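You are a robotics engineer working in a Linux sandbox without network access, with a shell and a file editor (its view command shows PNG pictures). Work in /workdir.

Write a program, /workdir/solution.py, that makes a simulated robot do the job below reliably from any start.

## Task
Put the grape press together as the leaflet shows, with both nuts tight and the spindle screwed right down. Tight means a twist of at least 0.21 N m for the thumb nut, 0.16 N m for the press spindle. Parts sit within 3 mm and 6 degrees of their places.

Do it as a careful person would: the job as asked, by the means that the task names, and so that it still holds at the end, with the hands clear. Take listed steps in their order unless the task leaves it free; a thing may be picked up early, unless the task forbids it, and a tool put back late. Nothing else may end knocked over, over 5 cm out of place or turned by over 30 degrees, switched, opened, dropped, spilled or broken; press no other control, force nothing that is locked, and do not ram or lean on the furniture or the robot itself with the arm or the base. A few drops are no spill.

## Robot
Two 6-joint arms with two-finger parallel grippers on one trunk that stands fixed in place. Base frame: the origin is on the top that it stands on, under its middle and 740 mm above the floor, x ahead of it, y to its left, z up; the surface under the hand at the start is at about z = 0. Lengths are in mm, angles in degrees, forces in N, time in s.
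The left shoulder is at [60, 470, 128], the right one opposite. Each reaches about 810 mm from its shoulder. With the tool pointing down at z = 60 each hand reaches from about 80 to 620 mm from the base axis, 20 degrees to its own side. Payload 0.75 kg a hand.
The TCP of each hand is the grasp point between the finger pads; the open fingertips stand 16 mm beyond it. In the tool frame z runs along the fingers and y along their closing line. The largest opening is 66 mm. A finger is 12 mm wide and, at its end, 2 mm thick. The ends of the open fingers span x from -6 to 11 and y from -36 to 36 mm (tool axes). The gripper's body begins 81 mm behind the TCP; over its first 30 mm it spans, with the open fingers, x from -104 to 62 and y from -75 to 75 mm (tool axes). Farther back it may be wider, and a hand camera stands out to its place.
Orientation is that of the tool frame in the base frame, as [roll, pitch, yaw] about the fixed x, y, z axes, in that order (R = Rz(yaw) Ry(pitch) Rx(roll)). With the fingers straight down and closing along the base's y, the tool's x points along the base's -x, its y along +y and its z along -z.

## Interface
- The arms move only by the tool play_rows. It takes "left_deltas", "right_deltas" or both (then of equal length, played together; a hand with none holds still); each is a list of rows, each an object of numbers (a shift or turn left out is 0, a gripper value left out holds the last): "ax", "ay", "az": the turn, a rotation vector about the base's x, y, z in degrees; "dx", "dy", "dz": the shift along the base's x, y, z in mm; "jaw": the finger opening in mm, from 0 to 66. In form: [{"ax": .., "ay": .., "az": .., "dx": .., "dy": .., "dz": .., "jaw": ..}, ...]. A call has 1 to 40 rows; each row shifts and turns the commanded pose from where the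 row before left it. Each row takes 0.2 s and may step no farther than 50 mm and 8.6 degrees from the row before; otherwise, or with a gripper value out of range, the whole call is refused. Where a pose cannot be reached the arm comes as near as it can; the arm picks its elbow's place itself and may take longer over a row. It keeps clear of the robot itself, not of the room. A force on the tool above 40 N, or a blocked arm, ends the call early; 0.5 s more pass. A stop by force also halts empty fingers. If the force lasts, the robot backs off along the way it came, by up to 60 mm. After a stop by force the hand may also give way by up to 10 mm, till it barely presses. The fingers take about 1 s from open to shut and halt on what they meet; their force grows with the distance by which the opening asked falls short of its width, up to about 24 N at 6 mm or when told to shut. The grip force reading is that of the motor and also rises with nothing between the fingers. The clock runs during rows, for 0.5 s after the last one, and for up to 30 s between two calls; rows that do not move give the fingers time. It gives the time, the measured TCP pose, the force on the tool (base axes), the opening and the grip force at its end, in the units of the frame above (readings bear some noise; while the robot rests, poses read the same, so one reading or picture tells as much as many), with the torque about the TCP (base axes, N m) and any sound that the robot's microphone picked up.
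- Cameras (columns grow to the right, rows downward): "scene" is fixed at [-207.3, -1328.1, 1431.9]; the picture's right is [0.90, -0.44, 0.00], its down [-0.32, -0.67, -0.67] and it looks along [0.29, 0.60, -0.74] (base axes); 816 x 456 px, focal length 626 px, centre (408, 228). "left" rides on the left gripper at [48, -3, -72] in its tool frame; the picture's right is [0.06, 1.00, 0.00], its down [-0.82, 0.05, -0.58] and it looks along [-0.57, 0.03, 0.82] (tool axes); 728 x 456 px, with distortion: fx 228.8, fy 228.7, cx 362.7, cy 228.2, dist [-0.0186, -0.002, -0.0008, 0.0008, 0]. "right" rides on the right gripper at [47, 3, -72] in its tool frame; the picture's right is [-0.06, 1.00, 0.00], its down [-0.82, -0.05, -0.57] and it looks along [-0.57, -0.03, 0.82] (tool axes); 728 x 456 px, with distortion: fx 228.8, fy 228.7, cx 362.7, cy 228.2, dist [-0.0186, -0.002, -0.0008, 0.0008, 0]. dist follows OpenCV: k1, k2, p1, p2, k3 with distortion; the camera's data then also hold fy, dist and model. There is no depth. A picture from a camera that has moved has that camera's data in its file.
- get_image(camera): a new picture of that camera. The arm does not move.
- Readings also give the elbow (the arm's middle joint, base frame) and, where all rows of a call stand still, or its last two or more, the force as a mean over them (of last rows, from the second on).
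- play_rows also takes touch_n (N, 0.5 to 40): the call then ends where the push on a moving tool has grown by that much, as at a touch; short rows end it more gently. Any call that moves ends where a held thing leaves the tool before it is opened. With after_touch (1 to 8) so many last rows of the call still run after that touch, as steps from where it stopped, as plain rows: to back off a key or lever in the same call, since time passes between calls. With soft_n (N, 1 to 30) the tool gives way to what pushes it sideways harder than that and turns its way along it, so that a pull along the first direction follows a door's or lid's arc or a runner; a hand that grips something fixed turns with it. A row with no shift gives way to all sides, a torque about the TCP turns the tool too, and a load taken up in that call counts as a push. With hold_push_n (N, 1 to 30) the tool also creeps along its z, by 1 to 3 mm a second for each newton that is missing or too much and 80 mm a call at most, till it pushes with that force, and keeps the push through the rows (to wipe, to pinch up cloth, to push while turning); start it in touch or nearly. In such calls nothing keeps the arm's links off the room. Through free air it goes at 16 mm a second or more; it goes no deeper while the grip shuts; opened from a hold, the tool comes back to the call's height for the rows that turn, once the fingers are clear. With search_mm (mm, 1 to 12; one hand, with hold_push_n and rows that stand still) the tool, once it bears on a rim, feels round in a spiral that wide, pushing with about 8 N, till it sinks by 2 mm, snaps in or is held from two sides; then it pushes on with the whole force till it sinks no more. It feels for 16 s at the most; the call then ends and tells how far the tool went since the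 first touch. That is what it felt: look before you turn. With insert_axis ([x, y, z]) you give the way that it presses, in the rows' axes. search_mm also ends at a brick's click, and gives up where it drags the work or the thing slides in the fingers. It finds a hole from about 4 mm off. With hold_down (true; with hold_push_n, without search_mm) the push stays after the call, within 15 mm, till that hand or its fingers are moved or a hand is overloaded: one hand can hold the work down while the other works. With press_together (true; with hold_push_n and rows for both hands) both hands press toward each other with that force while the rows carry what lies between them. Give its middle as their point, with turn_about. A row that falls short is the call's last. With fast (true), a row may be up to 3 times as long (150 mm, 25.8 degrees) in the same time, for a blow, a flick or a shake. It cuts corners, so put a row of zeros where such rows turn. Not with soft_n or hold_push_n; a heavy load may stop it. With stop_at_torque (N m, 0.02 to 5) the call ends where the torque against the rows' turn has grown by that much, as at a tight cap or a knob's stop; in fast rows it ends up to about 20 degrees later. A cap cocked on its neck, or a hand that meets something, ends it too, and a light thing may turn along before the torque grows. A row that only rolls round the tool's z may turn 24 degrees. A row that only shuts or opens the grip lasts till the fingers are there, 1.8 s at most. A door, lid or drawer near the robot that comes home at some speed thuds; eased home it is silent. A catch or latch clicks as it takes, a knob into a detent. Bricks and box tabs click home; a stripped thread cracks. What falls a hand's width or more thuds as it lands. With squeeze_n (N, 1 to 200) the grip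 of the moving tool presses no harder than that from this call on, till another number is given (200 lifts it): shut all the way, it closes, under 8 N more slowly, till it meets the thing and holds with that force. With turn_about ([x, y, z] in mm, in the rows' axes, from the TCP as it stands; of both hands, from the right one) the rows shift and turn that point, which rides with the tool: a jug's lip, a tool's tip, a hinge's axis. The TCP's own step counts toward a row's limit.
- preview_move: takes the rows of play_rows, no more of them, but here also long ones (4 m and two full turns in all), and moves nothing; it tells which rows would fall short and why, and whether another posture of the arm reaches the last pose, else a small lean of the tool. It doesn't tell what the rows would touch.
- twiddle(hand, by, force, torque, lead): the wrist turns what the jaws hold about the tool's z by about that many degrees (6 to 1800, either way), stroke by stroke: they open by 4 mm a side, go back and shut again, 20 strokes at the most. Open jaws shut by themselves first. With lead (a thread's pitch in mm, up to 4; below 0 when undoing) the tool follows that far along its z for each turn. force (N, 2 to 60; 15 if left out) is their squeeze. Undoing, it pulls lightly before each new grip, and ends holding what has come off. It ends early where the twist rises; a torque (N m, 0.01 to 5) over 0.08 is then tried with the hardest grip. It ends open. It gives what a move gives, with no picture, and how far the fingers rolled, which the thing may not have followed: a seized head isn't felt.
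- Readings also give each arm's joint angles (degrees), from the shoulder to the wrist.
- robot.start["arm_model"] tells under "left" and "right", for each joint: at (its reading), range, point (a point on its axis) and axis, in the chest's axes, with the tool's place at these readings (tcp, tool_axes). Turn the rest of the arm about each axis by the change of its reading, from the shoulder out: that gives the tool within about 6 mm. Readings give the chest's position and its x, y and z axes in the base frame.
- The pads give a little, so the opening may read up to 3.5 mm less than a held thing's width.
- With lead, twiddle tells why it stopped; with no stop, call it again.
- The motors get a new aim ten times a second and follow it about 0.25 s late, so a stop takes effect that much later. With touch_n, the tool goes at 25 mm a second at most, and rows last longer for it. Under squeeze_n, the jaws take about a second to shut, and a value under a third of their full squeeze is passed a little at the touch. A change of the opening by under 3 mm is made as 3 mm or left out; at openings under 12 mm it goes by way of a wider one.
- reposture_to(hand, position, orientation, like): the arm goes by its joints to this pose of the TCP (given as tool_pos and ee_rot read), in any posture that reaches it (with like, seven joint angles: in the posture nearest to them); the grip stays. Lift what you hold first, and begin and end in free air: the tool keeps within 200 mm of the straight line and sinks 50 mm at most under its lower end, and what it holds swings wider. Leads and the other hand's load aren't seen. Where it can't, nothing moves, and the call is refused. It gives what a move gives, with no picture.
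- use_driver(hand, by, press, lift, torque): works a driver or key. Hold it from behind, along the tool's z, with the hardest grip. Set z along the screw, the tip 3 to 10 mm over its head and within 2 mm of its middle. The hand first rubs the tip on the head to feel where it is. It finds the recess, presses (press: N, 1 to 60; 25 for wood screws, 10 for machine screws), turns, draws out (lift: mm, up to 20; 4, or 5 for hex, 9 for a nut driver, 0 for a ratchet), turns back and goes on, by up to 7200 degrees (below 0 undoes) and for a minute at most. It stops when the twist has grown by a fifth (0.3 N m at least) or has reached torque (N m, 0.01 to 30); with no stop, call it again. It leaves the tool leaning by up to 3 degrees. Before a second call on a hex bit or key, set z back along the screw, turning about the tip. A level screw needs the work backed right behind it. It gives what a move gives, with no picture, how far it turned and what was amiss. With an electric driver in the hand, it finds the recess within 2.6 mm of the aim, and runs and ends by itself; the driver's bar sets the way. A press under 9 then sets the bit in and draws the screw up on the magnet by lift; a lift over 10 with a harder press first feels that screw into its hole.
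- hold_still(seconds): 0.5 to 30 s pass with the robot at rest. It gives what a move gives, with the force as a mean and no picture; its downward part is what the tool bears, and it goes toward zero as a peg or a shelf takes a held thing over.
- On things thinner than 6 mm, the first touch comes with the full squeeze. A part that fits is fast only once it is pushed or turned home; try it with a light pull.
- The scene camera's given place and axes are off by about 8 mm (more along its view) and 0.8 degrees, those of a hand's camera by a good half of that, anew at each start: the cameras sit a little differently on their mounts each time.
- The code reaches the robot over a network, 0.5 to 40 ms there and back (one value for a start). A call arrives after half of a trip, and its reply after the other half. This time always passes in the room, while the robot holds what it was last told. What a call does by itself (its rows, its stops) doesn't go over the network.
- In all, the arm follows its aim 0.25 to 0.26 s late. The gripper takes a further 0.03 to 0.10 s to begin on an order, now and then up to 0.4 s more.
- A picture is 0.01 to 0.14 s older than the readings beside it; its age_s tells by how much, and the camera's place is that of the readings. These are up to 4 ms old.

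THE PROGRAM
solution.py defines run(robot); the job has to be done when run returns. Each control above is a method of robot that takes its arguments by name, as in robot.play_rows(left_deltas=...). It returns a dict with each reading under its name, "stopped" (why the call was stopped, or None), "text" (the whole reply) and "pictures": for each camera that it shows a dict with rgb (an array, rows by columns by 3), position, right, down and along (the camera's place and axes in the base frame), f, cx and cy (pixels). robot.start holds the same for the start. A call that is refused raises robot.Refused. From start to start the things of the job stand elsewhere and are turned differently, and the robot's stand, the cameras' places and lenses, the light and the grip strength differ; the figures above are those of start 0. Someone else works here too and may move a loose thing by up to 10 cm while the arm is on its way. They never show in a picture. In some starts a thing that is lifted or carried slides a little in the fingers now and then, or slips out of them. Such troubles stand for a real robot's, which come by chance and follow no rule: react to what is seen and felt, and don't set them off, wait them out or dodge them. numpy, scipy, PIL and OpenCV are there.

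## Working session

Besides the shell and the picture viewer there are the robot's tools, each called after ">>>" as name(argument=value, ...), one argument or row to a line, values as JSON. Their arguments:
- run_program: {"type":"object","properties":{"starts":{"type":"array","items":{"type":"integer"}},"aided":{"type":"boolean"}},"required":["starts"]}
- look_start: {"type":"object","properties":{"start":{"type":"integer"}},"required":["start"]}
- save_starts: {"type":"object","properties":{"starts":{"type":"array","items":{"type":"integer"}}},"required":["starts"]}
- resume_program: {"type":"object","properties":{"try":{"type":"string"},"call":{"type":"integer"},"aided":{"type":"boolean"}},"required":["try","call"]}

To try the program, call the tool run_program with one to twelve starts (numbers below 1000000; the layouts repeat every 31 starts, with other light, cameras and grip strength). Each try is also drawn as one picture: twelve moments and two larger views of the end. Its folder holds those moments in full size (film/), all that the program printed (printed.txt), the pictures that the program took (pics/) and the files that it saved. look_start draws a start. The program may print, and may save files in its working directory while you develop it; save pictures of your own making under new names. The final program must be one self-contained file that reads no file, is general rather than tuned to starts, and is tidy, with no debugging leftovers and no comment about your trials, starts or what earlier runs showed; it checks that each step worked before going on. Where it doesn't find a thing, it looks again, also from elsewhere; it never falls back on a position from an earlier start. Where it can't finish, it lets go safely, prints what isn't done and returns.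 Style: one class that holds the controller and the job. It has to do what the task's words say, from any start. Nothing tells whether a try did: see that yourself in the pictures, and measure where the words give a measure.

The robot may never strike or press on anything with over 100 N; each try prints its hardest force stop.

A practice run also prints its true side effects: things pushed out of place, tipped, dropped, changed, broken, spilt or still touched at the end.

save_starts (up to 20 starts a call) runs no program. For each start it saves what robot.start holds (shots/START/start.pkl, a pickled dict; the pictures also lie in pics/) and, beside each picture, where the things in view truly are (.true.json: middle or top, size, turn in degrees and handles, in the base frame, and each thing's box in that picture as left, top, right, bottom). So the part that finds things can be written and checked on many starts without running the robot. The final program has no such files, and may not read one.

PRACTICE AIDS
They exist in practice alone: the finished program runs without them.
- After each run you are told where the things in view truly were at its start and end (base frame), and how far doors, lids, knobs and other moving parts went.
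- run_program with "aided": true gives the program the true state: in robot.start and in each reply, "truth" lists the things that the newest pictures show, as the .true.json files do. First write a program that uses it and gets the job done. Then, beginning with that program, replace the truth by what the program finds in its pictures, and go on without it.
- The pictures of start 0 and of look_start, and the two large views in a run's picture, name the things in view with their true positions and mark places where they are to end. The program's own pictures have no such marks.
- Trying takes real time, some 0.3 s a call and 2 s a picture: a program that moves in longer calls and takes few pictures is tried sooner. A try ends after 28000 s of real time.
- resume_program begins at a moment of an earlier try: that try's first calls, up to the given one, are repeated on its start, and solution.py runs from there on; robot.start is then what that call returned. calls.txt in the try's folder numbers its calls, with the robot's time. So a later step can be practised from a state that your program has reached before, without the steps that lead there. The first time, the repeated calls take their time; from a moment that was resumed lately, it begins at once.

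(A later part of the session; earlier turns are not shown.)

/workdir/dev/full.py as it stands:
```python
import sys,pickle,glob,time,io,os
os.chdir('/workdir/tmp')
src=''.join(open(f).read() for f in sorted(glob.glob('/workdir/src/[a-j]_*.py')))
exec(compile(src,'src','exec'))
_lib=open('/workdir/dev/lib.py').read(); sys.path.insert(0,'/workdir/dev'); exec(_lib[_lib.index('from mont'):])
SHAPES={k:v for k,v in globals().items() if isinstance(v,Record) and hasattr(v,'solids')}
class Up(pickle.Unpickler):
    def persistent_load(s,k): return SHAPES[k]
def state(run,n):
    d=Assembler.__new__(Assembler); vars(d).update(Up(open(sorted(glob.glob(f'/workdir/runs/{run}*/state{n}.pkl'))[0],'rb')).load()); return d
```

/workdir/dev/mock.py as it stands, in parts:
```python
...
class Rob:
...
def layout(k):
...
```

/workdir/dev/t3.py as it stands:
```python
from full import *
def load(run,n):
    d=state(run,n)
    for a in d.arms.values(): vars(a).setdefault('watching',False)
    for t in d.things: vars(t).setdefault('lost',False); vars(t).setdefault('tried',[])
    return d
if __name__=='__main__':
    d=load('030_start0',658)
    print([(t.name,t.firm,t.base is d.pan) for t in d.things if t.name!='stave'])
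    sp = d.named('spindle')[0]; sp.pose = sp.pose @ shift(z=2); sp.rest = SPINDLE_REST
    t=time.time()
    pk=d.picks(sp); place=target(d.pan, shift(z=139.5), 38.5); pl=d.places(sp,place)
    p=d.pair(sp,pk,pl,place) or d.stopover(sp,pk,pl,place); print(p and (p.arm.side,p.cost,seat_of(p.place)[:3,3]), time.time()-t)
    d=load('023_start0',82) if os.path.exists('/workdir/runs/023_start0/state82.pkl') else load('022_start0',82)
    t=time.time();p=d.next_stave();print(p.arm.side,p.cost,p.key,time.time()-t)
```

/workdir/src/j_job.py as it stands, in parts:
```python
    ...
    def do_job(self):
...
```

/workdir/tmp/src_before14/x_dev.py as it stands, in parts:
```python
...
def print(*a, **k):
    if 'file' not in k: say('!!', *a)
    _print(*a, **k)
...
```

```bash
cd /workdir/dev; cat > fm.py <<'EOF'
from mock import *
d=layout(5); d.mishaps=(Setback,Rob.Refused,np.linalg.LinAlgError); d.lever=lambda arm:(True,.5)
t=time.time(); d.do_job(); print(time.time()-t, ' '.join(d.log), [a.parked for a in d.arms.values()])
EOF
timeout 400 python fm.py
```

```text
Fitted: 1 x drain board.
Fitted: 12 x stave.
Fitted: 1 x hoop.
Fitted: 1 x pressing plate.
Fitted: 1 x beam.
The thumb nut is tight, at 0.40 N m.
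The thumb nut is tight, at 0.40 N m.
Fitted: 2 x thumb nut.
The spindle is tight, at 0.50 N m.
Fitted: 1 x spindle.
The press is put together.
36.79239273071289 dra.r17/31:2 sta.r12/42:5 sta.l28/10:4 sta.r12/30:3 sta.r12/20:3 sta.r28/20:3 sta.r12/20:5 sta.l12/20:3 sta.l12/10:2 sta.l12/0:1 sta.l12/10:2 sta.l12/0:1 sta.l12/0:1 hoo.l19/1:3 pre.r34/42:4 bea.l32/10:1 thu.l30/1:0 Sl0 thu.l30/35:3 Sl24 spi.r9/38:8> spi.l9/24:4 Sl8 [True, True]
```

>>> run_program(
  starts=[16,17,18,19,20,21,22,23,24,25],
  aided=false,
)

```text
start 16: the program ran to its end; ended at 2207 s after 1315 calls; force stops 0; side effects: none; picture: runs/049_start16/film.png
truly, at the start (base frame, mm): grape press pan middle [239.0, -129.0, 94.0], turned 94.0 degrees; drain board middle [490.0, -272.0, 17.0], turned -130.0 degrees; oak stave middle [247.0, 157.0, 51.0], turned -99.0 degrees; oak stave middle [239.0, 111.0, 51.0], turned -99.0 degrees; oak stave middle [232.0, 66.0, 51.0], turned -99.0 degrees; oak stave middle [300.0, 148.0, 51.0], turned -99.0 degrees; oak stave middle [292.0, 102.0, 51.0], turned -99.0 degrees; oak stave middle [285.0, 57.0, 51.0], turned -99.0 degrees; oak stave middle [262.0, -323.0, 51.0], turned -82.0 degrees; oak stave middle [268.0, -369.0, 51.0], turned -82.0 degrees; oak stave middle [275.0, -414.0, 51.0], turned -82.0 degrees; oak stave middle [316.0, -316.0, 51.0], turned -82.0 degrees; oak stave middle [322.0, -361.0, 51.0], turned -82.0 degrees; oak stave middle [328.0, -407.0, 51.0], turned -82.0 degrees; basket hoop middle [480.0, 107.0, 9.0], turned -95.0 degrees; pressing plate middle [516.0, -514.0, 43.0], turned -130.0 degrees
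truly, at the end (base frame, mm): grape press pan middle [237.0, -132.0, 94.0], turned 93.0 degrees; oak stave middle [156.0, -136.0, 69.0], turned -87.0 degrees; oak stave middle [188.0, -74.0, 69.0], turned -147.0 degrees; oak stave middle [297.0, -129.0, 69.0], turned -88.0 degrees; oak stave middle [223.0, -62.0, 69.0], turned 3.0 degrees; oak stave middle [259.0, -71.0, 69.0], turned -27.0 degrees; oak stave middle [194.0, -195.0, 69.0], turned 153.0 degrees; oak stave middle [264.0, -192.0, 69.0], turned 34.0 degrees; oak stave middle [164.0, -101.0, 69.0], turned 63.0 degrees; oak stave middle [230.0, -202.0, 69.0], turned -177.0 degrees; oak stave middle [289.0, -164.0, 69.0], turned -117.0 degrees; oak stave middle [286.0, -94.0, 69.0], turned 123.0 degrees; oak stave middle [168.0, -170.0, 69.0], turned -57.0 degrees; basket hoop middle [226.0, -132.0, 109.0], turned -119.0 degrees; pressing plate middle [225.0, -131.0, 83.0], turned -67.0 degrees; press crossbar middle [227.0, -133.0, 164.0], turned -87.0 degrees
Fitted: 1 x drain board.
Setback: the stave does not go in.
Fitted: 12 x stave.
Fitted: 1 x hoop.
Fitted: 1 x pressing plate.
Fitted: 1 x beam.
Setback: the thumb nut did not come free.
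Setback: the arm was stopped on its way.
The thumb nut is tight, at 0.40 N m.
The thumb nut is tight, at 0.38 N m.
Fitted: 2 x thumb nut.
The spindle is tight, at 0.51 N m.
Fitted: 1 x spindle.
The press is put together.

start 17: the program ran to its end; ended at 1170 s after 691 calls; force stops 0; side effects: none; picture: runs/049_start17/film.png
truly, at the start (base frame, mm): grape press pan middle [351.0, -33.0, 94.0], turned -86.0 degrees; drain board middle [416.0, -255.0, 17.0], turned -92.0 degrees; oak stave middle [277.0, 261.0, 51.0], turned -99.0 degrees; oak stave middle [270.0, 216.0, 51.0], turned -99.0 degrees; oak stave middle [263.0, 170.0, 51.0], turned -99.0 degrees; oak stave middle [331.0, 253.0, 51.0], turned -99.0 degrees; oak stave middle [324.0, 208.0, 51.0], turned -99.0 degrees; oak stave middle [317.0, 162.0, 51.0], turned -99.0 degrees; oak stave middle [185.0, -218.0, 51.0], turned -90.0 degrees; oak stave middle [185.0, -264.0, 51.0], turned -90.0 degrees; oak stave middle [185.0, -310.0, 51.0], turned -90.0 degrees; oak stave middle [239.0, -218.0, 51.0], turned -90.0 degrees; oak stave middle [239.0, -264.0, 51.0], turned -90.0 degrees; oak stave middle [239.0, -310.0, 51.0], turned -90.0 degrees; basket hoop middle [469.0, 222.0, 9.0], turned -82.0 degrees; pressing plate middle [572.0, -441.0, 43.0], turned 30.0 degrees
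truly, at the end (base frame, mm): grape press pan middle [353.0, -30.0, 94.0], turned -83.0 degrees; oak stave middle [299.0, -1.0, 69.0], turned -113.0 degrees; oak stave middle [420.0, 13.0, 69.0], turned -53.0 degrees; oak stave middle [322.0, 28.0, 69.0], turned 36.0 degrees; oak stave middle [356.0, 41.0, 69.0], turned 6.0 degrees; oak stave middle [295.0, -37.0, 69.0], turned -83.0 degrees; oak stave middle [336.0, -93.0, 69.0], turned 157.0 degrees; oak stave middle [433.0, -20.0, 69.0], turned -84.0 degrees; oak stave middle [428.0, -56.0, 69.0], turned -113.0 degrees; oak stave middle [308.0, -70.0, 69.0], turned -53.0 degrees; oak stave middle [372.0, -98.0, 69.0], turned -173.0 degrees; basket hoop middle [364.0, -30.0, 109.0], turned -161.0 degrees; pressing plate middle [364.0, -26.0, 83.0], turned 81.0 degrees; press crossbar middle [363.0, -29.0, 164.0], turned 97.0 degrees; thumb nut middle [350.0, 85.0, 175.0], turned 39.0 degrees; thumb nut middle [93.0, 348.0, 7.0], turned -132.0 degrees
Fitted: 1 x drain board.
Fitted: 12 x stave.
Fitted: 1 x hoop.
Fitted: 1 x pressing plate.
Fitted: 1 x beam.
The thumb nut is tight, at 0.50 N m.
Setback: no grasp takes the thumb nut to its place.
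Setback: no grasp takes the thumb nut to its place.
Setback: no grasp takes the thumb nut to its place.
Setback: no grasp takes the thumb nut to its place.
Setback: no grasp takes the thumb nut to its place.
Setback: no grasp takes the thumb nut to its place.
Setback: no grasp takes the thumb nut to its place.
Setback: no grasp takes the thumb nut to its place.
Setback: no grasp takes the thumb nut to its place.
Setback: no grasp takes the thumb nut to its place.
Setback: no grasp takes the thumb nut to its place.
Setback: no grasp takes the thumb nut to its place.
Setback: no grasp takes the thumb nut to its place.
Giving up: a step was tried too often.
Not fitted: thumb nut, spindle.

start 18: the program ran to its end; ended at 1829 s after 1040 calls; force stops 0; side effects: none; picture: runs/049_start18/film.png
truly, at the start (base frame, mm): grape press pan middle [348.0, -83.0, 94.0], turned -88.0 degrees; drain board middle [512.0, -331.0, 17.0], turned 70.0 degrees; oak stave middle [248.0, 219.0, 51.0], turned -105.0 degrees; oak stave middle [236.0, 174.0, 51.0], turned -105.0 degrees; oak stave middle [223.0, 130.0, 51.0], turned -105.0 degrees; oak stave middle [300.0, 204.0, 51.0], turned -105.0 degrees; oak stave middle [288.0, 160.0, 51.0], turned -105.0 degrees; oak stave middle [276.0, 116.0, 51.0], turned -105.0 degrees; oak stave middle [322.0, -273.0, 51.0], turned -83.0 degrees; oak stave middle [328.0, -319.0, 51.0], turned -83.0 degrees; oak stave middle [333.0, -365.0, 51.0], turned -83.0 degrees; oak stave middle [376.0, -267.0, 51.0], turned -83.0 degrees; oak stave middle [381.0, -313.0, 51.0], turned -83.0 degrees; oak stave middle [387.0, -358.0, 51.0], turned -83.0 degrees; basket hoop middle [487.0, 171.0, 9.0], turned -84.0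 degrees; pressing plate middle [455.0, -508.0, 43.0], turned -2.0 degrees
truly, at the end (base frame, mm): grape press pan middle [349.0, -82.0, 94.0], turned -87.0 degrees; oak stave middle [290.0, -85.0, 69.0], turned -87.0 degrees; oak stave middle [430.0, -78.0, 69.0], turned -87.0 degrees; oak stave middle [322.0, -23.0, 69.0], turned 32.0 degrees; oak stave middle [419.0, -43.0, 69.0], turned -57.0 degrees; oak stave middle [328.0, -144.0, 69.0], turned 153.0 degrees; oak stave middle [297.0, -50.0, 69.0], turned -117.0 degrees; oak stave middle [422.0, -113.0, 69.0], turned -117.0 degrees; oak stave middle [301.0, -120.0, 69.0], turned -57.0 degrees; oak stave middle [357.0, -11.0, 69.0], turned 3.0 degrees; oak stave middle [364.0, -152.0, 69.0], turned -177.0 degrees; basket hoop middle [359.0, -81.0, 109.0], turned -158.0 degrees; pressing plate middle [358.0, -82.0, 83.0], turned 41.0 degrees; press crossbar middle [361.0, -81.0, 164.0], turned -87.0 degrees; thumb nut middle [366.0, -196.0, 175.0], turned 156.0 degrees; thumb nut middle [354.0, 33.0, 175.0], turned 83.0 degrees
Fitted: 1 x drain board.
Fitted: 12 x stave.
Fitted: 1 x hoop.
Fitted: 1 x pressing plate.
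Fitted: 1 x beam.
Setback: the fingers did not get round the thumb nut.
The thumb nut is tight, at 0.35 N m.
The thumb nut is tight, at 0.42 N m.
Fitted: 2 x thumb nut.
The spindle is tight, at 0.48 N m.
Fitted: 1 x spindle.
The press is put together.

start 19: the program ran to its end; ended at 2026 s after 1094 calls; force stops 0; side effects: none; picture: runs/049_start19/film.png
truly, at the start (base frame, mm): grape press pan middle [409.0, -139.0, 94.0], turned 177.0 degrees; drain board middle [423.0, -346.0, 17.0], turned 0.0 degrees; oak stave middle [199.0, 103.0, 51.0], turned -54.0 degrees; oak stave middle [226.0, 66.0, 51.0], turned -54.0 degrees; oak stave middle [252.0, 28.0, 51.0], turned -54.0 degrees; oak stave middle [243.0, 135.0, 51.0], turned -54.0 degrees; oak stave middle [269.0, 97.0, 51.0], turned -54.0 degrees; oak stave middle [296.0, 60.0, 51.0], turned -54.0 degrees; oak stave middle [175.0, -341.0, 51.0], turned -62.0 degrees; oak stave middle [197.0, -381.0, 51.0], turned -62.0 degrees; oak stave middle [219.0, -421.0, 51.0], turned -62.0 degrees; oak stave middle [223.0, -315.0, 51.0], turned -62.0 degrees; oak stave middle [245.0, -355.0, 51.0], turned -62.0 degrees; oak stave middle [266.0, -396.0, 51.0], turned -62.0 degrees; basket hoop middle [445.0, 174.0, 9.0], turned -174.0 degrees; pressing plate middle [576.0, -530.0, 43.0], turned -176.0 degrees
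truly, at the end (base frame, mm): grape press pan middle [408.0, -139.0, 94.0], turned 177.0 degrees; oak stave middle [345.0, -182.0, 69.0], turned -64.0 degrees; oak stave middle [470.0, -118.0, 69.0], turned 117.0 degrees; oak stave middle [467.0, -188.0, 69.0], turned -123.0 degrees; oak stave middle [478.0, -153.0, 69.0], turned -93.0 degrees; oak stave middle [440.0, -212.0, 69.0], turned -152.0 degrees; oak stave middle [348.0, -112.0, 69.0], turned 57.0 degrees; oak stave middle [445.0, -91.0, 69.0], turned -33.0 degrees; oak stave middle [338.0, -147.0, 69.0], turned -93.0 degrees; oak stave middle [404.0, -220.0, 69.0], turned 179.0 degrees; oak stave middle [411.0, -80.0, 69.0], turned 178.0 degrees; oak stave middle [370.0, -209.0, 69.0], turned 146.0 degrees; oak stave middle [376.0, -87.0, 69.0], turned 27.0 degrees; basket hoop middle [406.0, -151.0, 109.0], turned 55.0 degrees; pressing plate middle [406.0, -149.0, 83.0], turned -133.0 degrees; press crossbar middle [408.0, -150.0, 164.0], turned 177.0 degrees
Fitted: 1 x drain board.
Fitted: 12 x stave.
Fitted: 1 x hoop.
Fitted: 1 x pressing plate.
Fitted: 1 x beam.
Setback: the fingers did not get round the thumb nut.
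The thumb nut is tight, at 0.43 N m.
The thumb nut is tight, at 0.40 N m.
Fitted: 2 x thumb nut.
The spindle is tight, at 0.53 N m.
Fitted: 1 x spindle.
The press is put together.

start 20: the program ran to its end; ended at 1863 s after 1018 calls; force stops 0; side effects: none; picture: runs/049_start20/film.png
truly, at the start (base frame, mm): grape press pan middle [302.0, -103.0, 94.0], turned 177.0 degrees; drain board middle [502.0, -373.0, 17.0], turned -76.0 degrees; oak stave middle [222.0, 179.0, 51.0], turned -92.0 degrees; oak stave middle [220.0, 133.0, 51.0], turned -92.0 degrees; oak stave middle [219.0, 87.0, 51.0], turned -92.0 degrees; oak stave middle [276.0, 178.0, 51.0], turned -92.0 degrees; oak stave middle [274.0, 132.0, 51.0], turned -92.0 degrees; oak stave middle [273.0, 86.0, 51.0], turned -92.0 degrees; oak stave middle [221.0, -355.0, 51.0], turned -106.0 degrees; oak stave middle [208.0, -400.0, 51.0], turned -106.0 degrees; oak stave middle [286.0, -326.0, 51.0], turned -106.0 degrees; oak stave middle [273.0, -370.0, 51.0], turned -106.0 degrees; oak stave middle [260.0, -415.0, 51.0], turned -106.0 degrees; basket hoop middle [477.0, 147.0, 9.0], turned -93.0 degrees; pressing plate middle [539.0, -527.0, 43.0], turned -1.0 degrees; press crossbar middle [286.0, 362.0, 14.0], turned 105.0 degrees
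truly, at the end (base frame, mm): grape press pan middle [303.0, -109.0, 94.0], turned 176.0 degrees; oak stave middle [245.0, -81.0, 69.0], turned -124.0 degrees; oak stave middle [365.0, -90.0, 69.0], turned -64.0 degrees; oak stave middle [240.0, -151.0, 69.0], turned -64.0 degrees; oak stave middle [372.0, -125.0, 69.0], turned -95.0 degrees; oak stave middle [272.0, -57.0, 69.0], turned 25.0 degrees; oak stave middle [361.0, -160.0, 69.0], turned -124.0 degrees; oak stave middle [333.0, -184.0, 69.0], turned -155.0 degrees; oak stave middle [341.0, -63.0, 69.0], turned -34.0 degrees; oak stave middle [307.0, -51.0, 69.0], turned 176.0 degrees; oak stave middle [297.0, -190.0, 69.0], turned 175.0 degrees; oak stave middle [263.0, -178.0, 69.0], turned 145.0 degrees; oak stave middle [232.0, -115.0, 69.0], turned 85.0 degrees; basket hoop middle [303.0, -122.0, 109.0], turned -100.0 degrees; pressing plate middle [303.0, -123.0, 83.0], turned 55.0 degrees; press crossbar middle [303.0, -121.0, 164.0], turned 176.0 degrees
Fitted: 1 x drain board.
Fitted: 12 x stave.
Fitted: 1 x hoop.
Fitted: 1 x pressing plate.
Fitted: 1 x beam.
Setback: the fingers did not get round the thumb nut.
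The thumb nut is tight, at 0.38 N m.
The thumb nut is tight, at 0.38 N m.
Fitted: 2 x thumb nut.
The spindle is tight, at 0.58 N m.
Fitted: 1 x spindle.
The press is put together.

start 21: the program ran to its end; ended at 1811 s after 976 calls; force stops 0; side effects: none; picture: runs/049_start21/film.png
truly, at the start (base frame, mm): grape press pan middle [363.0, -124.0, 94.0], turned -90.0 degrees; drain board middle [457.0, -350.0, 17.0], turned -88.0 degrees; oak stave middle [150.0, 122.0, 51.0], turned -93.0 degrees; oak stave middle [148.0, 76.0, 51.0], turned -93.0 degrees; oak stave middle [146.0, 30.0, 51.0], turned -93.0 degrees; oak stave middle [204.0, 119.0, 51.0], turned -93.0 degrees; oak stave middle [202.0, 73.0, 51.0], turned -93.0 degrees; oak stave middle [200.0, 27.0, 51.0], turned -93.0 degrees; oak stave middle [289.0, -313.0, 51.0], turned -95.0 degrees; oak stave middle [285.0, -359.0, 51.0], turned -95.0 degrees; oak stave middle [281.0, -405.0, 51.0], turned -95.0 degrees; oak stave middle [343.0, -318.0, 51.0], turned -95.0 degrees; oak stave middle [339.0, -364.0, 51.0], turned -95.0 degrees; oak stave middle [335.0, -410.0, 51.0], turned -95.0 degrees; basket hoop middle [475.0, 181.0, 9.0], turned -106.0 degrees; pressing plate middle [475.0, -602.0, 43.0], turned -52.0 degrees
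truly, at the end (base frame, mm): grape press pan middle [362.0, -126.0, 94.0], turned -93.0 degrees; oak stave middle [311.0, -158.0, 69.0], turned -64.0 degrees; oak stave middle [303.0, -123.0, 69.0], turned -94.0 degrees; oak stave middle [369.0, -196.0, 69.0], turned -3.0 degrees; oak stave middle [377.0, -56.0, 69.0], turned -3.0 degrees; oak stave middle [436.0, -94.0, 69.0], turned -63.0 degrees; oak stave middle [314.0, -88.0, 69.0], turned -124.0 degrees; oak stave middle [334.0, -185.0, 69.0], turned 147.0 degrees; oak stave middle [443.0, -130.0, 69.0], turned -93.0 degrees; oak stave middle [431.0, -165.0, 69.0], turned -123.0 degrees; oak stave middle [404.0, -189.0, 69.0], turned 27.0 degrees; oak stave middle [342.0, -64.0, 69.0], turned -153.0 degrees; oak stave middle [412.0, -68.0, 69.0], turned 147.0 degrees; basket hoop middle [374.0, -127.0, 109.0], turned 154.0 degrees; pressing plate middle [374.0, -124.0, 83.0], turned 2.0 degrees; press crossbar middle [373.0, -126.0, 164.0], turned 87.0 degrees
Setback: the drain board has moved.
Fitted: 1 x drain board.
Fitted: 12 x stave.
Fitted: 1 x hoop.
Fitted: 1 x pressing plate.
Fitted: 1 x beam.
Setback: the fingers did not get round the thumb nut.
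The thumb nut is tight, at 0.45 N m.
Setback: the fingers did not get round the thumb nut.
The thumb nut is tight, at 0.47 N m.
Fitted: 2 x thumb nut.
The spindle is tight, at 0.54 N m.
Fitted: 1 x spindle.
The press is put together.

start 22: the program ran to its end; ended at 1835 s after 1029 calls; force stops 0; side effects: none; picture: runs/049_start22/film.png
truly, at the start (base frame, mm): grape press pan middle [366.0, -77.0, 94.0], turned -87.0 degrees; drain board middle [431.0, -354.0, 17.0], turned 100.0 degrees; oak stave middle [292.0, 262.0, 51.0], turned -99.0 degrees; oak stave middle [285.0, 217.0, 51.0], turned -99.0 degrees; oak stave middle [277.0, 172.0, 51.0], turned -99.0 degrees; oak stave middle [346.0, 254.0, 51.0], turned -99.0 degrees; oak stave middle [338.0, 208.0, 51.0], turned -99.0 degrees; oak stave middle [331.0, 163.0, 51.0], turned -99.0 degrees; oak stave middle [224.0, -289.0, 51.0], turned -90.0 degrees; oak stave middle [224.0, -335.0, 51.0], turned -90.0 degrees; oak stave middle [224.0, -381.0, 51.0], turned -90.0 degrees; oak stave middle [278.0, -289.0, 51.0], turned -90.0 degrees; oak stave middle [278.0, -335.0, 51.0], turned -90.0 degrees; oak stave middle [278.0, -381.0, 51.0], turned -90.0 degrees; basket hoop middle [509.0, 206.0, 9.0], turned -90.0 degrees; pressing plate middle [464.0, -542.0, 43.0], turned 15.0 degrees
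truly, at the end (base frame, mm): grape press pan middle [366.0, -78.0, 94.0], turned -88.0 degrees; oak stave middle [375.0, -8.0, 69.0], turned 1.0 degrees; oak stave middle [341.0, -19.0, 69.0], turned -148.0 degrees; oak stave middle [437.0, -41.0, 69.0], turned -58.0 degrees; oak stave middle [315.0, -45.0, 69.0], turned -118.0 degrees; oak stave middle [317.0, -115.0, 69.0], turned -58.0 degrees; oak stave middle [307.0, -80.0, 69.0], turned -88.0 degrees; oak stave middle [344.0, -139.0, 69.0], turned 152.0 degrees; oak stave middle [379.0, -148.0, 69.0], turned -178.0 degrees; oak stave middle [410.0, -16.0, 69.0], turned -29.0 degrees; basket hoop middle [378.0, -79.0, 109.0], turned -156.0 degrees; pressing plate middle [378.0, -77.0, 83.0], turned 76.0 degrees; press crossbar middle [378.0, -77.0, 164.0], turned -88.0 degrees; thumb nut middle [374.0, 37.0, 175.0], turned -144.0 degrees; thumb nut middle [380.0, -193.0, 175.0], turned -19.0 degrees; press spindle middle [378.0, -77.0, 167.0], turned -129.0 degrees
Fitted: 1 x drain board.
Fitted: 12 x stave.
Fitted: 1 x hoop.
Fitted: 1 x pressing plate.
Fitted: 1 x beam.
Setback: the thumb nut has moved.
The thumb nut is tight, at 0.36 N m.
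The thumb nut is tight, at 0.42 N m.
Fitted: 2 x thumb nut.
The spindle is tight, at 0.59 N m.
Fitted: 1 x spindle.
The press is put together.

start 23: the program ran to its end; ended at 1772 s after 1057 calls; force stops 14, the hardest at 40 N; side effects: none; picture: runs/049_start23/film.png
truly, at the start (base frame, mm): grape press pan middle [290.0, -142.0, 94.0], turned -178.0 degrees; drain board middle [509.0, -231.0, 17.0], turned 173.0 degrees; oak stave middle [237.0, 196.0, 51.0], turned -90.0 degrees; oak stave middle [237.0, 150.0, 51.0], turned -90.0 degrees; oak stave middle [236.0, 104.0, 51.0], turned -90.0 degrees; oak stave middle [291.0, 196.0, 51.0], turned -90.0 degrees; oak stave middle [291.0, 150.0, 51.0], turned -90.0 degrees; oak stave middle [290.0, 104.0, 51.0], turned -90.0 degrees; oak stave middle [273.0, -309.0, 51.0], turned -91.0 degrees; oak stave middle [272.0, -355.0, 51.0], turned -91.0 degrees; oak stave middle [270.0, -401.0, 51.0], turned -91.0 degrees; oak stave middle [327.0, -311.0, 51.0], turned -91.0 degrees; oak stave middle [326.0, -357.0, 51.0], turned -91.0 degrees; oak stave middle [324.0, -403.0, 51.0], turned -91.0 degrees; basket hoop middle [447.0, 112.0, 9.0], turned 25.0 degrees; pressing plate middle [510.0, -449.0, 43.0], turned -96.0 degrees
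truly, at the end (base frame, mm): grape press pan middle [290.0, -142.0, 94.0], turned -178.0 degrees; oak stave middle [350.0, -116.0, 69.0], turned -58.0 degrees; oak stave middle [228.0, -120.0, 69.0], turned -118.0 degrees; oak stave middle [230.0, -189.0, 69.0], turned -58.0 degrees; oak stave middle [360.0, -151.0, 69.0], turned -88.0 degrees; oak stave middle [326.0, -211.0, 69.0], turned -148.0 degrees; oak stave middle [220.0, -155.0, 69.0], turned -88.0 degrees; oak stave middle [253.0, -93.0, 69.0], turned -148.0 degrees; oak stave middle [293.0, -223.0, 69.0], turned -178.0 degrees; oak stave middle [257.0, -214.0, 69.0], turned 152.0 degrees; oak stave middle [288.0, -83.0, 69.0], turned -178.0 degrees; oak stave middle [323.0, -91.0, 69.0], turned -28.0 degrees; oak stave middle [351.0, -186.0, 69.0], turned 61.0 degrees; basket hoop middle [289.0, -150.0, 109.0], turned 36.0 degrees; pressing plate middle [289.0, -152.0, 83.0], turned -50.0 degrees; press crossbar middle [403.0, 9.0, 14.0], turned -81.0 degrees
Setback: the spindle was not found.
Setback: the spindle was not found.
Fitted: 1 x drain board.
Fitted: 12 x stave.
Setback: the arm was stopped on its way.
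Fitted: 1 x hoop.
Fitted: 1 x pressing plate.
Setback: the beam has moved.
Setback: the arm was stopped on its way.
Setback: the arm was stopped on its way.
Setback: the arm was stopped on its way.
Setback: the arm was stopped on its way.
Setback: the arm was stopped on its way.
Setback: the arm was stopped on its way.
Setback: the arm was stopped on its way.
Setback: the arm was stopped on its way.
Setback: the arm was stopped on its way.
Setback: the arm was stopped on its way.
Setback: the arm was stopped on its way.
Setback: the arm was stopped on its way.
Giving up: a step was tried too often.
Not fitted: beam, thumb nut, spindle.

start 24: the program ran to its end; ended at 1888 s after 1041 calls; force stops 0; side effects: none; picture: runs/049_start24/film.png
truly, at the start (base frame, mm): grape press pan middle [218.0, -89.0, 94.0], turned 2.0 degrees; drain board middle [489.0, -386.0, 17.0], turned -20.0 degrees; oak stave middle [280.0, 197.0, 51.0], turned -91.0 degrees; oak stave middle [279.0, 151.0, 51.0], turned -91.0 degrees; oak stave middle [278.0, 105.0, 51.0], turned -91.0 degrees; oak stave middle [334.0, 195.0, 51.0], turned -91.0 degrees; oak stave middle [333.0, 149.0, 51.0], turned -91.0 degrees; oak stave middle [332.0, 104.0, 51.0], turned -91.0 degrees; oak stave middle [302.0, -256.0, 51.0], turned -108.0 degrees; oak stave middle [289.0, -300.0, 51.0], turned -108.0 degrees; oak stave middle [275.0, -344.0, 51.0], turned -108.0 degrees; oak stave middle [354.0, -272.0, 51.0], turned -108.0 degrees; oak stave middle [340.0, -316.0, 51.0], turned -108.0 degrees; oak stave middle [326.0, -360.0, 51.0], turned -108.0 degrees; basket hoop middle [473.0, 95.0, 9.0], turned -14.0 degrees; pressing plate middle [373.0, -581.0, 43.0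], turned -172.0 degrees
truly, at the end (base frame, mm): grape press pan middle [220.0, -91.0, 94.0], turned -1.0 degrees; oak stave middle [221.0, -11.0, 69.0], turned -1.0 degrees; oak stave middle [256.0, -21.0, 69.0], turned 149.0 degrees; oak stave middle [160.0, -44.0, 69.0], turned -121.0 degrees; oak stave middle [281.0, -46.0, 69.0], turned -61.0 degrees; oak stave middle [185.0, -20.0, 69.0], turned 29.0 degrees; oak stave middle [159.0, -115.0, 69.0], turned -62.0 degrees; oak stave middle [280.0, -116.0, 69.0], turned -121.0 degrees; oak stave middle [183.0, -141.0, 69.0], turned 149.0 degrees; oak stave middle [218.0, -151.0, 69.0], turned 179.0 degrees; oak stave middle [254.0, -142.0, 69.0], turned 29.0 degrees; oak stave middle [290.0, -81.0, 69.0], turned -90.0 degrees; oak stave middle [150.0, -79.0, 69.0], turned -91.0 degrees; basket hoop middle [219.0, -81.0, 109.0], turned -47.0 degrees; pressing plate middle [219.0, -82.0, 83.0], turned -98.0 degrees; press crossbar middle [220.0, -80.0, 164.0], turned 179.0 degrees
Fitted: 1 x drain board.
Setback: the place for the stave is out of reach.
Fitted: 12 x stave.
Fitted: 1 x hoop.
Fitted: 1 x pressing plate.
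Fitted: 1 x beam.
The thumb nut is tight, at 0.45 N m.
The thumb nut is tight, at 0.37 N m.
Fitted: 2 x thumb nut.
The spindle is tight, at 0.52 N m.
Fitted: 1 x spindle.
The press is put together.

start 25: the program ran to its end; ended at 1835 s after 1026 calls; force stops 0; side effects: none; picture: runs/049_start25/film.png
truly, at the start (base frame, mm): grape press pan middle [352.0, 82.0, 94.0], turned -88.0 degrees; drain board middle [434.0, -150.0, 17.0], turned 31.0 degrees; oak stave middle [299.0, 367.0, 51.0], turned -91.0 degrees; oak stave middle [298.0, 321.0, 51.0], turned -91.0 degrees; oak stave middle [297.0, 275.0, 51.0], turned -91.0 degrees; oak stave middle [353.0, 366.0, 51.0], turned -91.0 degrees; oak stave middle [352.0, 320.0, 51.0], turned -91.0 degrees; oak stave middle [351.0, 274.0, 51.0], turned -91.0 degrees; oak stave middle [185.0, -108.0, 51.0], turned -95.0 degrees; oak stave middle [181.0, -154.0, 51.0], turned -95.0 degrees; oak stave middle [176.0, -200.0, 51.0], turned -95.0 degrees; oak stave middle [238.0, -113.0, 51.0], turned -95.0 degrees; oak stave middle [234.0, -159.0, 51.0], turned -95.0 degrees; oak stave middle [230.0, -205.0, 51.0], turned -95.0 degrees; basket hoop middle [475.0, 356.0, 9.0], turned -88.0 degrees; pressing plate middle [546.0, -362.0, 43.0], turned -79.0 degrees
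truly, at the end (base frame, mm): grape press pan middle [353.0, 83.0, 94.0], turned -88.0 degrees; oak stave middle [424.0, 120.0, 69.0], turned -58.0 degrees; oak stave middle [434.0, 85.0, 69.0], turned -88.0 degrees; oak stave middle [303.0, 117.0, 69.0], turned -118.0 degrees; oak stave middle [367.0, 13.0, 69.0], turned -178.0 degrees; oak stave middle [305.0, 46.0, 69.0], turned -58.0 degrees; oak stave middle [397.0, 145.0, 69.0], turned 152.0 degrees; oak stave middle [427.0, 51.0, 69.0], turned -118.0 degrees; oak stave middle [362.0, 154.0, 69.0], turned -178.0 degrees; oak stave middle [294.0, 81.0, 69.0], turned -88.0 degrees; oak stave middle [327.0, 143.0, 69.0], turned 32.0 degrees; oak stave middle [402.0, 25.0, 69.0], turned -148.0 degrees; oak stave middle [332.0, 22.0, 69.0], turned 153.0 degrees; basket hoop middle [365.0, 84.0, 109.0], turned -132.0 degrees; pressing plate middle [364.0, 85.0, 83.0], turned -17.0 degrees; press crossbar middle [365.0, 83.0, 164.0], turned 92.0 degrees
Fitted: 1 x drain board.
Fitted: 12 x stave.
Setback: the hoop has moved.
Fitted: 1 x hoop.
Fitted: 1 x pressing plate.
Fitted: 1 x beam.
The thumb nut is tight, at 0.45 N m.
Setback: the fingers did not get round the thumb nut.
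The thumb nut is tight, at 0.46 N m.
Fitted: 2 x thumb nut.
The spindle is tight, at 0.50 N m.
Fitted: 1 x spindle.
The press is put together.
```

```bash
cd /workdir; ls runs/049_start23 runs/049_start23/film; ls runs/049_start23/pics | wc -l; ls runs/049_start23/pics | tail -30; tail -70 runs/049_start23/calls.txt | tr '\n' ';'; ls runs/049_start17/pics | tail
```

```text
runs/049_start23:
calls.txt
film
film.png
pics
printed.txt
solution.py

runs/049_start23/film:
00_0s.png
01_55s.png
02_96s.png
03_177s.png
04_263s.png
05_428s.png
06_600s.png
07_882s.png
08_1039s.png
09_1284s.png
10_1506s.png
11_1772s.png
624
931_right.json
931_right.png
933_right.json
933_right.png
935_right.json
935_right.png
938_right.json
938_right.png
940_right.json
940_right.png
947_right.json
947_right.png
955_right.json
955_right.png
957_right.json
957_right.png
965_right.json
965_right.png
970_right.json
970_right.png
983_right.json
983_right.png
985_right.json
985_right.png
990_right.json
990_right.png
997_right.json
997_right.png
999_right.json
999_right.png
988 1662.8 s play_rows;989 1663.5 s play_rows;990 1664.3 s play_rows;991 1665.0 s play_rows;992 1665.7 s play_rows;993 1666.4 s play_rows;994 1667.5 s play_rows;995 1669.5 s play_rows;996 1670.8 s play_rows;997 1675.0 s play_rows;998 1675.0 s get_image;999 1676.0 s play_rows;1000 1677.5 s play_rows;1001 1678.2 s play_rows;1002 1679.1 s play_rows;1003 1681.0 s play_rows;1004 1685.1 s play_rows;1005 1689.8 s play_rows;1006 1689.8 s get_image;1007 1690.8 s play_rows;1008 1692.3 s play_rows;1009 1693.1 s play_rows;1010 1693.8 s play_rows;1011 1694.6 s play_rows;1012 1695.3 s play_rows;1013 1695.3 s get_image;1014 1697.0 s play_rows;1015 1697.9 s play_rows;1016 1698.6 s play_rows;1017 1699.5 s play_rows;1018 1701.1 s play_rows;1019 1702.5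 s play_rows;1020 1703.2 s play_rows;1021 1704.7 s play_rows;1022 1705.5 s reposture_to;1023 1706.9 s play_rows;1024 1707.8 s reposture_to;1025 1709.9 s play_rows;1026 1710.7 s play_rows;1027 1713.0 s play_rows;1028 1714.0 s reposture_to;1029 1716.6 s play_rows;1030 1717.6 s reposture_to;1031 1719.9 s play_rows;1032 1720.9 s reposture_to;1033 1722.8 s play_rows;1034 1723.8 s reposture_to;1035 1726.1 s play_rows;1036 1727.2 s reposture_to;1037 1730.0 s play_rows;1038 1731.0 s reposture_to;1039 1733.6 s play_rows;1040 1734.6 s reposture_to;1041 1737.1 s play_rows;1042 1738.1 s reposture_to;1043 1741.0 s play_rows;1044 1742.0 s reposture_to;1045 1744.4 s play_rows;1046 1745.4 s reposture_to;1047 1747.8 s play_rows;1048 1748.9 s reposture_to;1049 1751.9 s play_rows;1050 1752.7 s play_rows;1051 1753.8 s play_rows;1052 1754.7 s play_rows;1053 1756.2 s play_rows;1054 1757.0 s reposture_to;1055 1765.6 s play_rows;1056 1771.5 s play_rows;1057 1772.3 s play_rows;701_left.json
701_left.png
706_left.json
706_left.png
714_left.json
714_left.png
720_left.json
720_left.png
727_left.json
727_left.png
```

View /workdir/runs/049_start23/film.png

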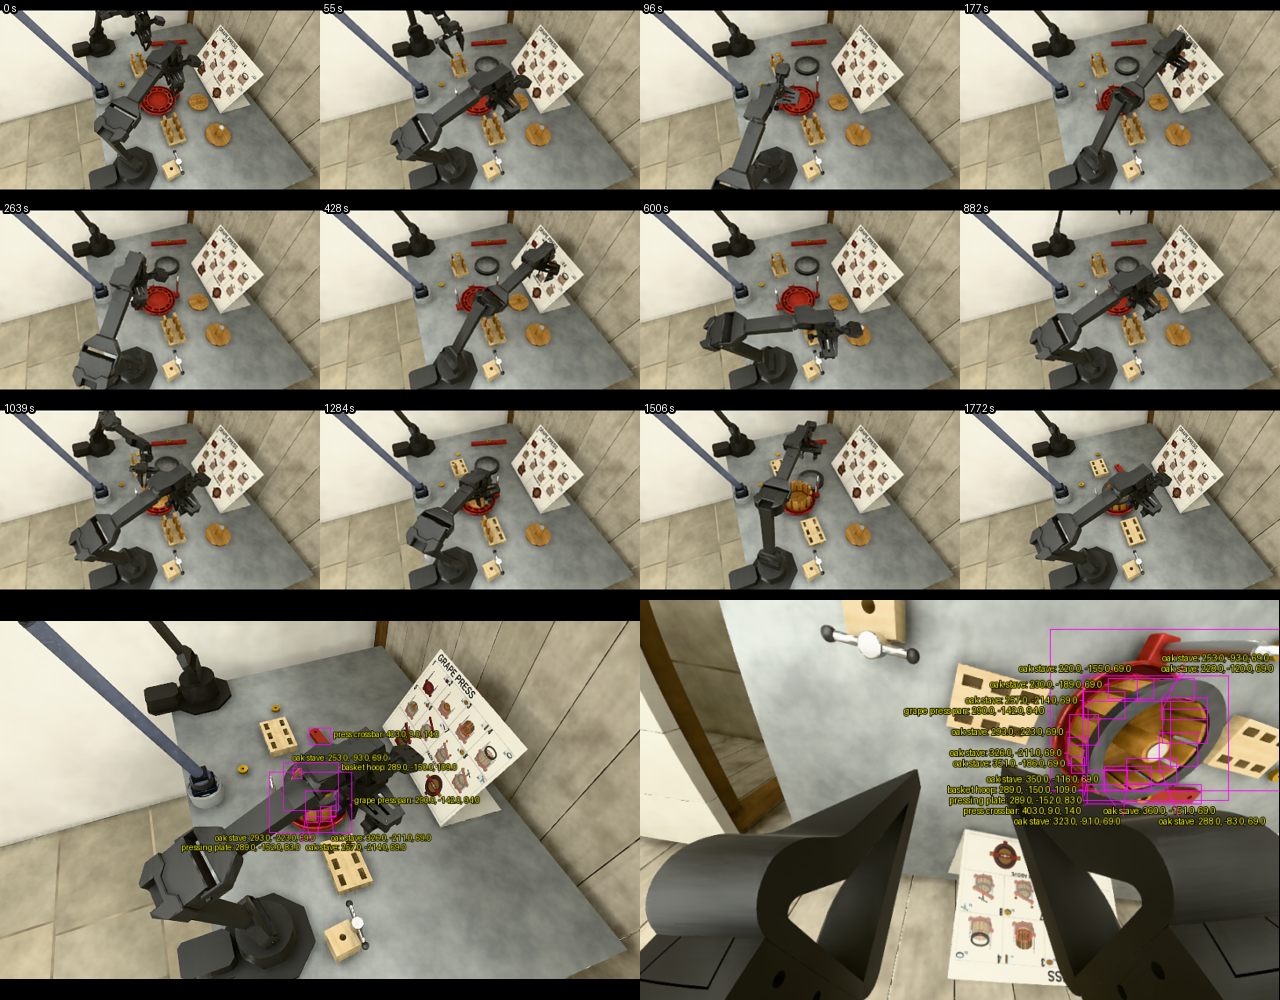

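View /workdir/runs/049_start17/film.png

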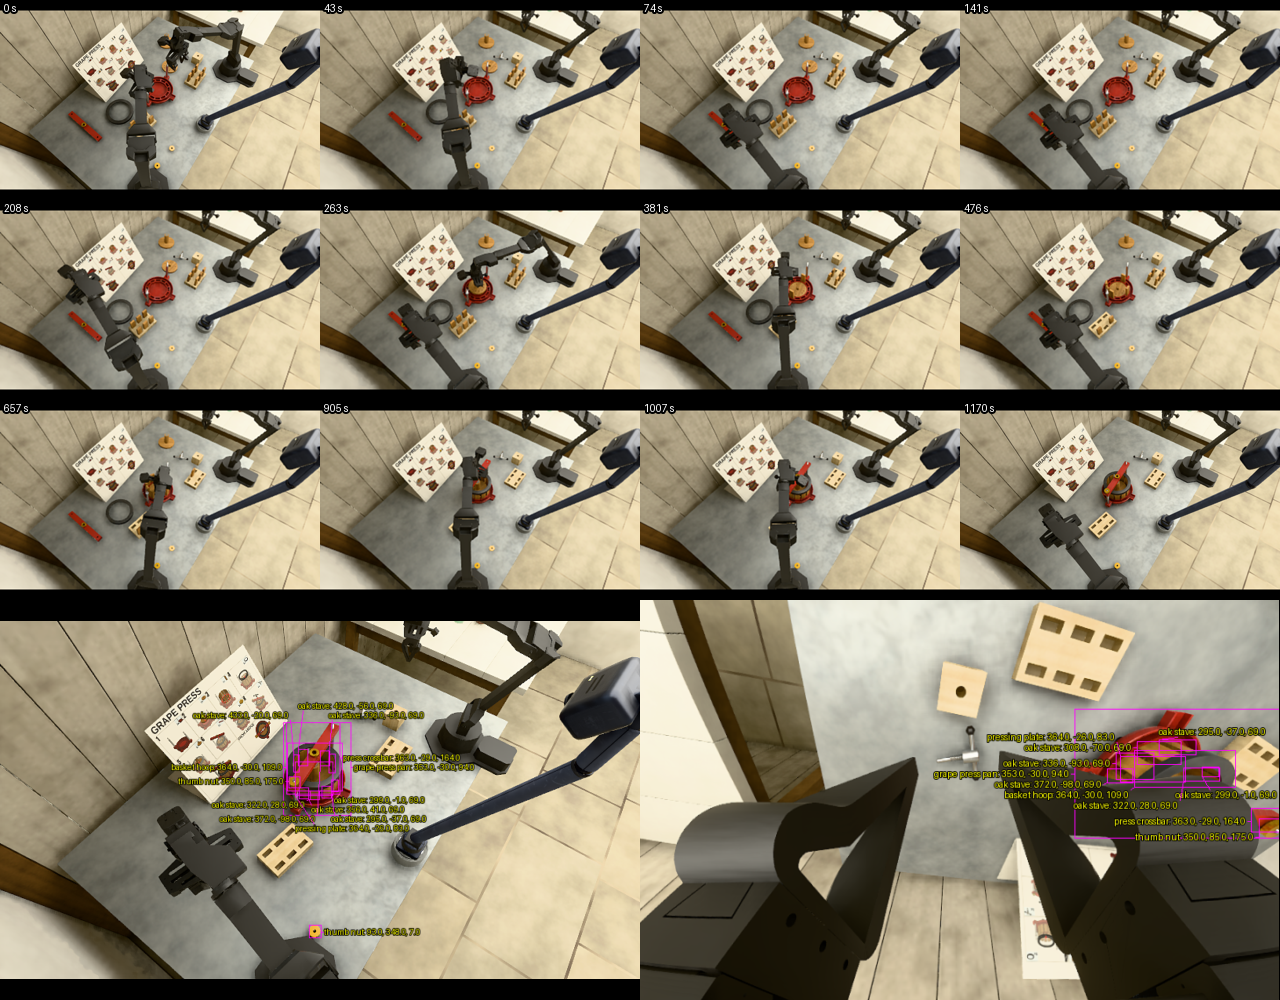

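```bash
cd /workdir/runs/049_start23; python - <<'EOF'
import glob,json,re,numpy as np
np.set_printoptions(precision=2,suppress=True)
fs=sorted(glob.glob('pics/*.json'),key=lambda f:int(f.split('/')[1].split('_')[0]))
calls=[l.split() for l in open('calls.txt')]
imgs=[c for c in calls if c[3]=='get_image']
print(len(fs),len(imgs))
print(open(fs[-1]).read()[:600])
for f,c in list(zip(fs[::-1],imgs[::-1]))[:32][::-1]:
    j=json.load(open(f)); print(f,c[:2],np.round(j['position']),np.array(j['along']),np.array(j['right']))
print([ (c[0],c[1]) for c in calls if c[3]=='reposture_to'])
EOF
```

```text
312 309
{"position": [432.2, -2.2, 85.0], "right": [-0.9987, 0.0326, 0.0384], "down": [0.0477, 0.3707, 0.9275], "along": [0.0161, 0.9282, -0.3718], "f": 228.8, "cx": 362.7, "cy": 228.2, "fy": 228.7, "dist": [-0.0186, -0.002, -0.0008, 0.0008, 0], "model": "radial", "age_s": 0.087}
pics/933_right.json ['875', '1500.4'] [ 354. -148.  319.] [ 0.23  0.82 -0.53] [-0.95  0.3   0.05]
pics/935_right.json ['877', '1502.7'] [269. -88. 319.] [ 0.66  0.49 -0.57] [-0.55  0.83  0.08]
pics/938_right.json ['879', '1505.5'] [ 320. -140.  326.] [ 0.51  0.67 -0.54] [-0.77  0.64  0.07]
pics/940_right.json ['881', '1509.1'] [421. -95. 198.] [ 0.53  0.19 -0.83] [-0.26  0.96  0.06]
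pics/947_right.json ['888', '1514.6'] [ 398. -101.  117.] [ 0.54  0.19 -0.82] [-0.25  0.97  0.06]
pics/955_right.json ['896', '1526.7'] [ 307. -237.  235.] [ 0.4   0.47 -0.79] [-0.7   0.71  0.07]
pics/957_right.json ['898', '1528.8'] [ 304. -236.  215.] [ 0.42  0.46 -0.79] [-0.72  0.7   0.02]
pics/965_right.json ['906', '1537.1'] [ 303. -236.  218.] [ 0.44  0.45 -0.78] [-0.72  0.7  -0.  ]
pics/970_right.json ['911', '1540.6'] [ 300. -241.  217.] [ 0.44  0.49 -0.75] [-0.72  0.7   0.03]
pics/983_right.json ['924', '1554.3'] [ 315. -224.  319.] [ 0.43  0.5  -0.75] [-0.73  0.68  0.04]
pics/985_right.json ['926', '1559.5'] [ 489. -454.  235.] [ 0.59  0.06 -0.8 ] [-0.01  1.    0.07]
pics/990_right.json ['931', '1563.0'] [ 464. -454.  177.] [ 0.59  0.05 -0.8 ] [0.01 1.   0.07]
pics/997_right.json ['938', '1574.8'] [ 252. -188.  291.] [ 0.38  0.46 -0.8 ] [-0.7   0.71  0.08]
pics/999_right.json ['940', '1582.9'] [ 252. -187.  290.] [ 0.38  0.46 -0.8 ] [-0.7   0.71  0.07]
pics/1000_left.json ['941', '1586.4'] [214.  56. 222.] [ 0.39 -0.92  0.01] [ 0.92  0.39 -0.08]
pics/1003_right.json ['943', '1590.1'] [ 252. -183.  274.] [ 0.38  0.46 -0.81] [-0.7   0.71  0.07]
pics/1004_left.json ['944', '1590.7'] [214.  56. 220.] [ 0.39 -0.92  0.01] [ 0.92  0.39 -0.08]
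pics/1007_right.json ['947', '1594.1'] [ 249. -186.  274.] [ 0.39  0.48 -0.79] [-0.72  0.69  0.08]
pics/1008_left.json ['948', '1594.7'] [213.  56. 220.] [ 0.39 -0.92  0.  ] [ 0.92  0.39 -0.08]
pics/1019_right.json ['959', '1616.8'] [ 269. -171.  311.] [ 0.37  0.47 -0.8 ] [-0.72  0.69  0.07]
pics/1022_left.json ['962', '1625.6'] [522. 339. 217.] [ 0.55 -0.13 -0.82] [ 0.18  0.98 -0.03]
pics/1028_left.json ['968', '1631.5'] [501. 345. 117.] [ 0.56 -0.12 -0.82] [ 0.17  0.98 -0.03]
pics/1030_left.json ['970', '1633.4'] [520. 338. 213.] [ 0.56 -0.13 -0.82] [ 0.18  0.98 -0.03]
pics/1033_left.json ['973', '1636.6'] [448. 361. 340.] [ 0.69 -0.17 -0.71] [ 0.21  0.98 -0.04]
pics/1035_left.json ['975', '1639.7'] [483. 264. 340.] [ 0.43  0.53 -0.73] [-0.8   0.6  -0.03]
pics/1037_left.json ['977', '1644.5'] [524. 431. 339.] [ 0.14 -0.71 -0.69] [ 0.98  0.22 -0.02]
pics/1039_left.json ['979', '1651.3'] [408. 320. 375.] [ 0.76 -0.31 -0.57] [ 0.34  0.94 -0.05]
pics/1041_left.json ['981', '1656.0'] [518. 263. 212.] [ 0.68 -0.15 -0.72] [ 0.17  0.98 -0.05]
pics/1047_left.json ['987', '1661.1'] [518. 263. 108.] [ 0.69 -0.14 -0.71] [ 0.17  0.99 -0.04]
pics/1059_left.json ['998', '1675.0'] [427. 155. 104.] [ 0.03 -0.72 -0.69] [ 1.    0.08 -0.04]
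pics/1067_right.json ['1006', '1689.8'] [432. -33. 179.] [ 0.02  0.93 -0.37] [-1.    0.04  0.05]
pics/1074_right.json ['1013', '1695.3'] [432.  -2.  85.] [ 0.02  0.93 -0.37] [-1.    0.03  0.04]
[('1', '0.8'), ('3', '2.6'), ('870', '1495.6'), ('1022', '1705.5'), ('1024', '1707.8'), ('1028', '1714.0'), ('1030', '1717.6'), ('1032', '1720.9'), ('1034', '1723.8'), ('1036', '1727.2'), ('1038', '1731.0'), ('1040', '1734.6'), ('1042', '1738.1'), ('1044', '1742.0'), ('1046', '1745.4'), ('1048', '1748.9'), ('1054', '1757.0')]
```

```bash
cd /workdir/runs/049_start17; python - <<'EOF'
import glob,json,re,numpy as np,cv2
np.set_printoptions(precision=2,suppress=True)
fs=sorted(glob.glob('pics/*.json'),key=lambda f:int(f.split('/')[1].split('_')[0]))
out=[]
for f in fs:
    j=json.load(open(f)); 
    if 'dist' not in j: continue
    d=np.array([93,348,7])-j['position']; z=d@j['along']; u,v=d@j['right']/z*j['f']+j['cx'],d@j['down']/z*j['f']+j['cy']
    if z>0 and 60<u<660 and 20<v<250 and np.linalg.norm(d)<450:
        print(f,np.round(j['position']),round(np.linalg.norm(d)),round(u),round(v)); out.append((np.linalg.norm(d),f,u,v))
out.sort(); ims=[]
for _,f,u,v in out[:2]:
    im=cv2.imread(f[:-4]+'png'); im=cv2.copyMakeBorder(im,150,150,150,150,0); ims.append(cv2.resize(im[int(v)+150-110:int(v)+150+110,int(u):int(u)+300],None,fx=2,fy=2,interpolation=cv2.INTER_CUBIC))
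cv2.imwrite('/workdir/tmp/a.png',np.hstack(ims))
EOF
cat /workdir/dev/full.py | head -50
```

```text
pics/010_left.json [170. 328. 394.] 395 375 104
pics/086_left.json [ 90. 219. 273.] 295 475 20
pics/105_left.json [103. 332. 401.] 394 377 103
pics/114_left.json [ 94. 335. 272.] 265 363 104
import sys,pickle,glob,time,io,os
os.chdir('/workdir/tmp')
src=''.join(open(f).read() for f in sorted(glob.glob('/workdir/src/[a-j]_*.py')))
exec(compile(src,'src','exec'))
_lib=open('/workdir/dev/lib.py').read(); sys.path.insert(0,'/workdir/dev'); exec(_lib[_lib.index('from mont'):])
SHAPES={k:v for k,v in globals().items() if isinstance(v,Record) and hasattr(v,'solids')}
class Up(pickle.Unpickler):
    def persistent_load(s,k): return SHAPES[k]
def state(run,n):
    d=Assembler.__new__(Assembler); vars(d).update(Up(open(sorted(glob.glob(f'/workdir/runs/{run}*/state{n}.pkl'))[0],'rb')).load()); return d
```

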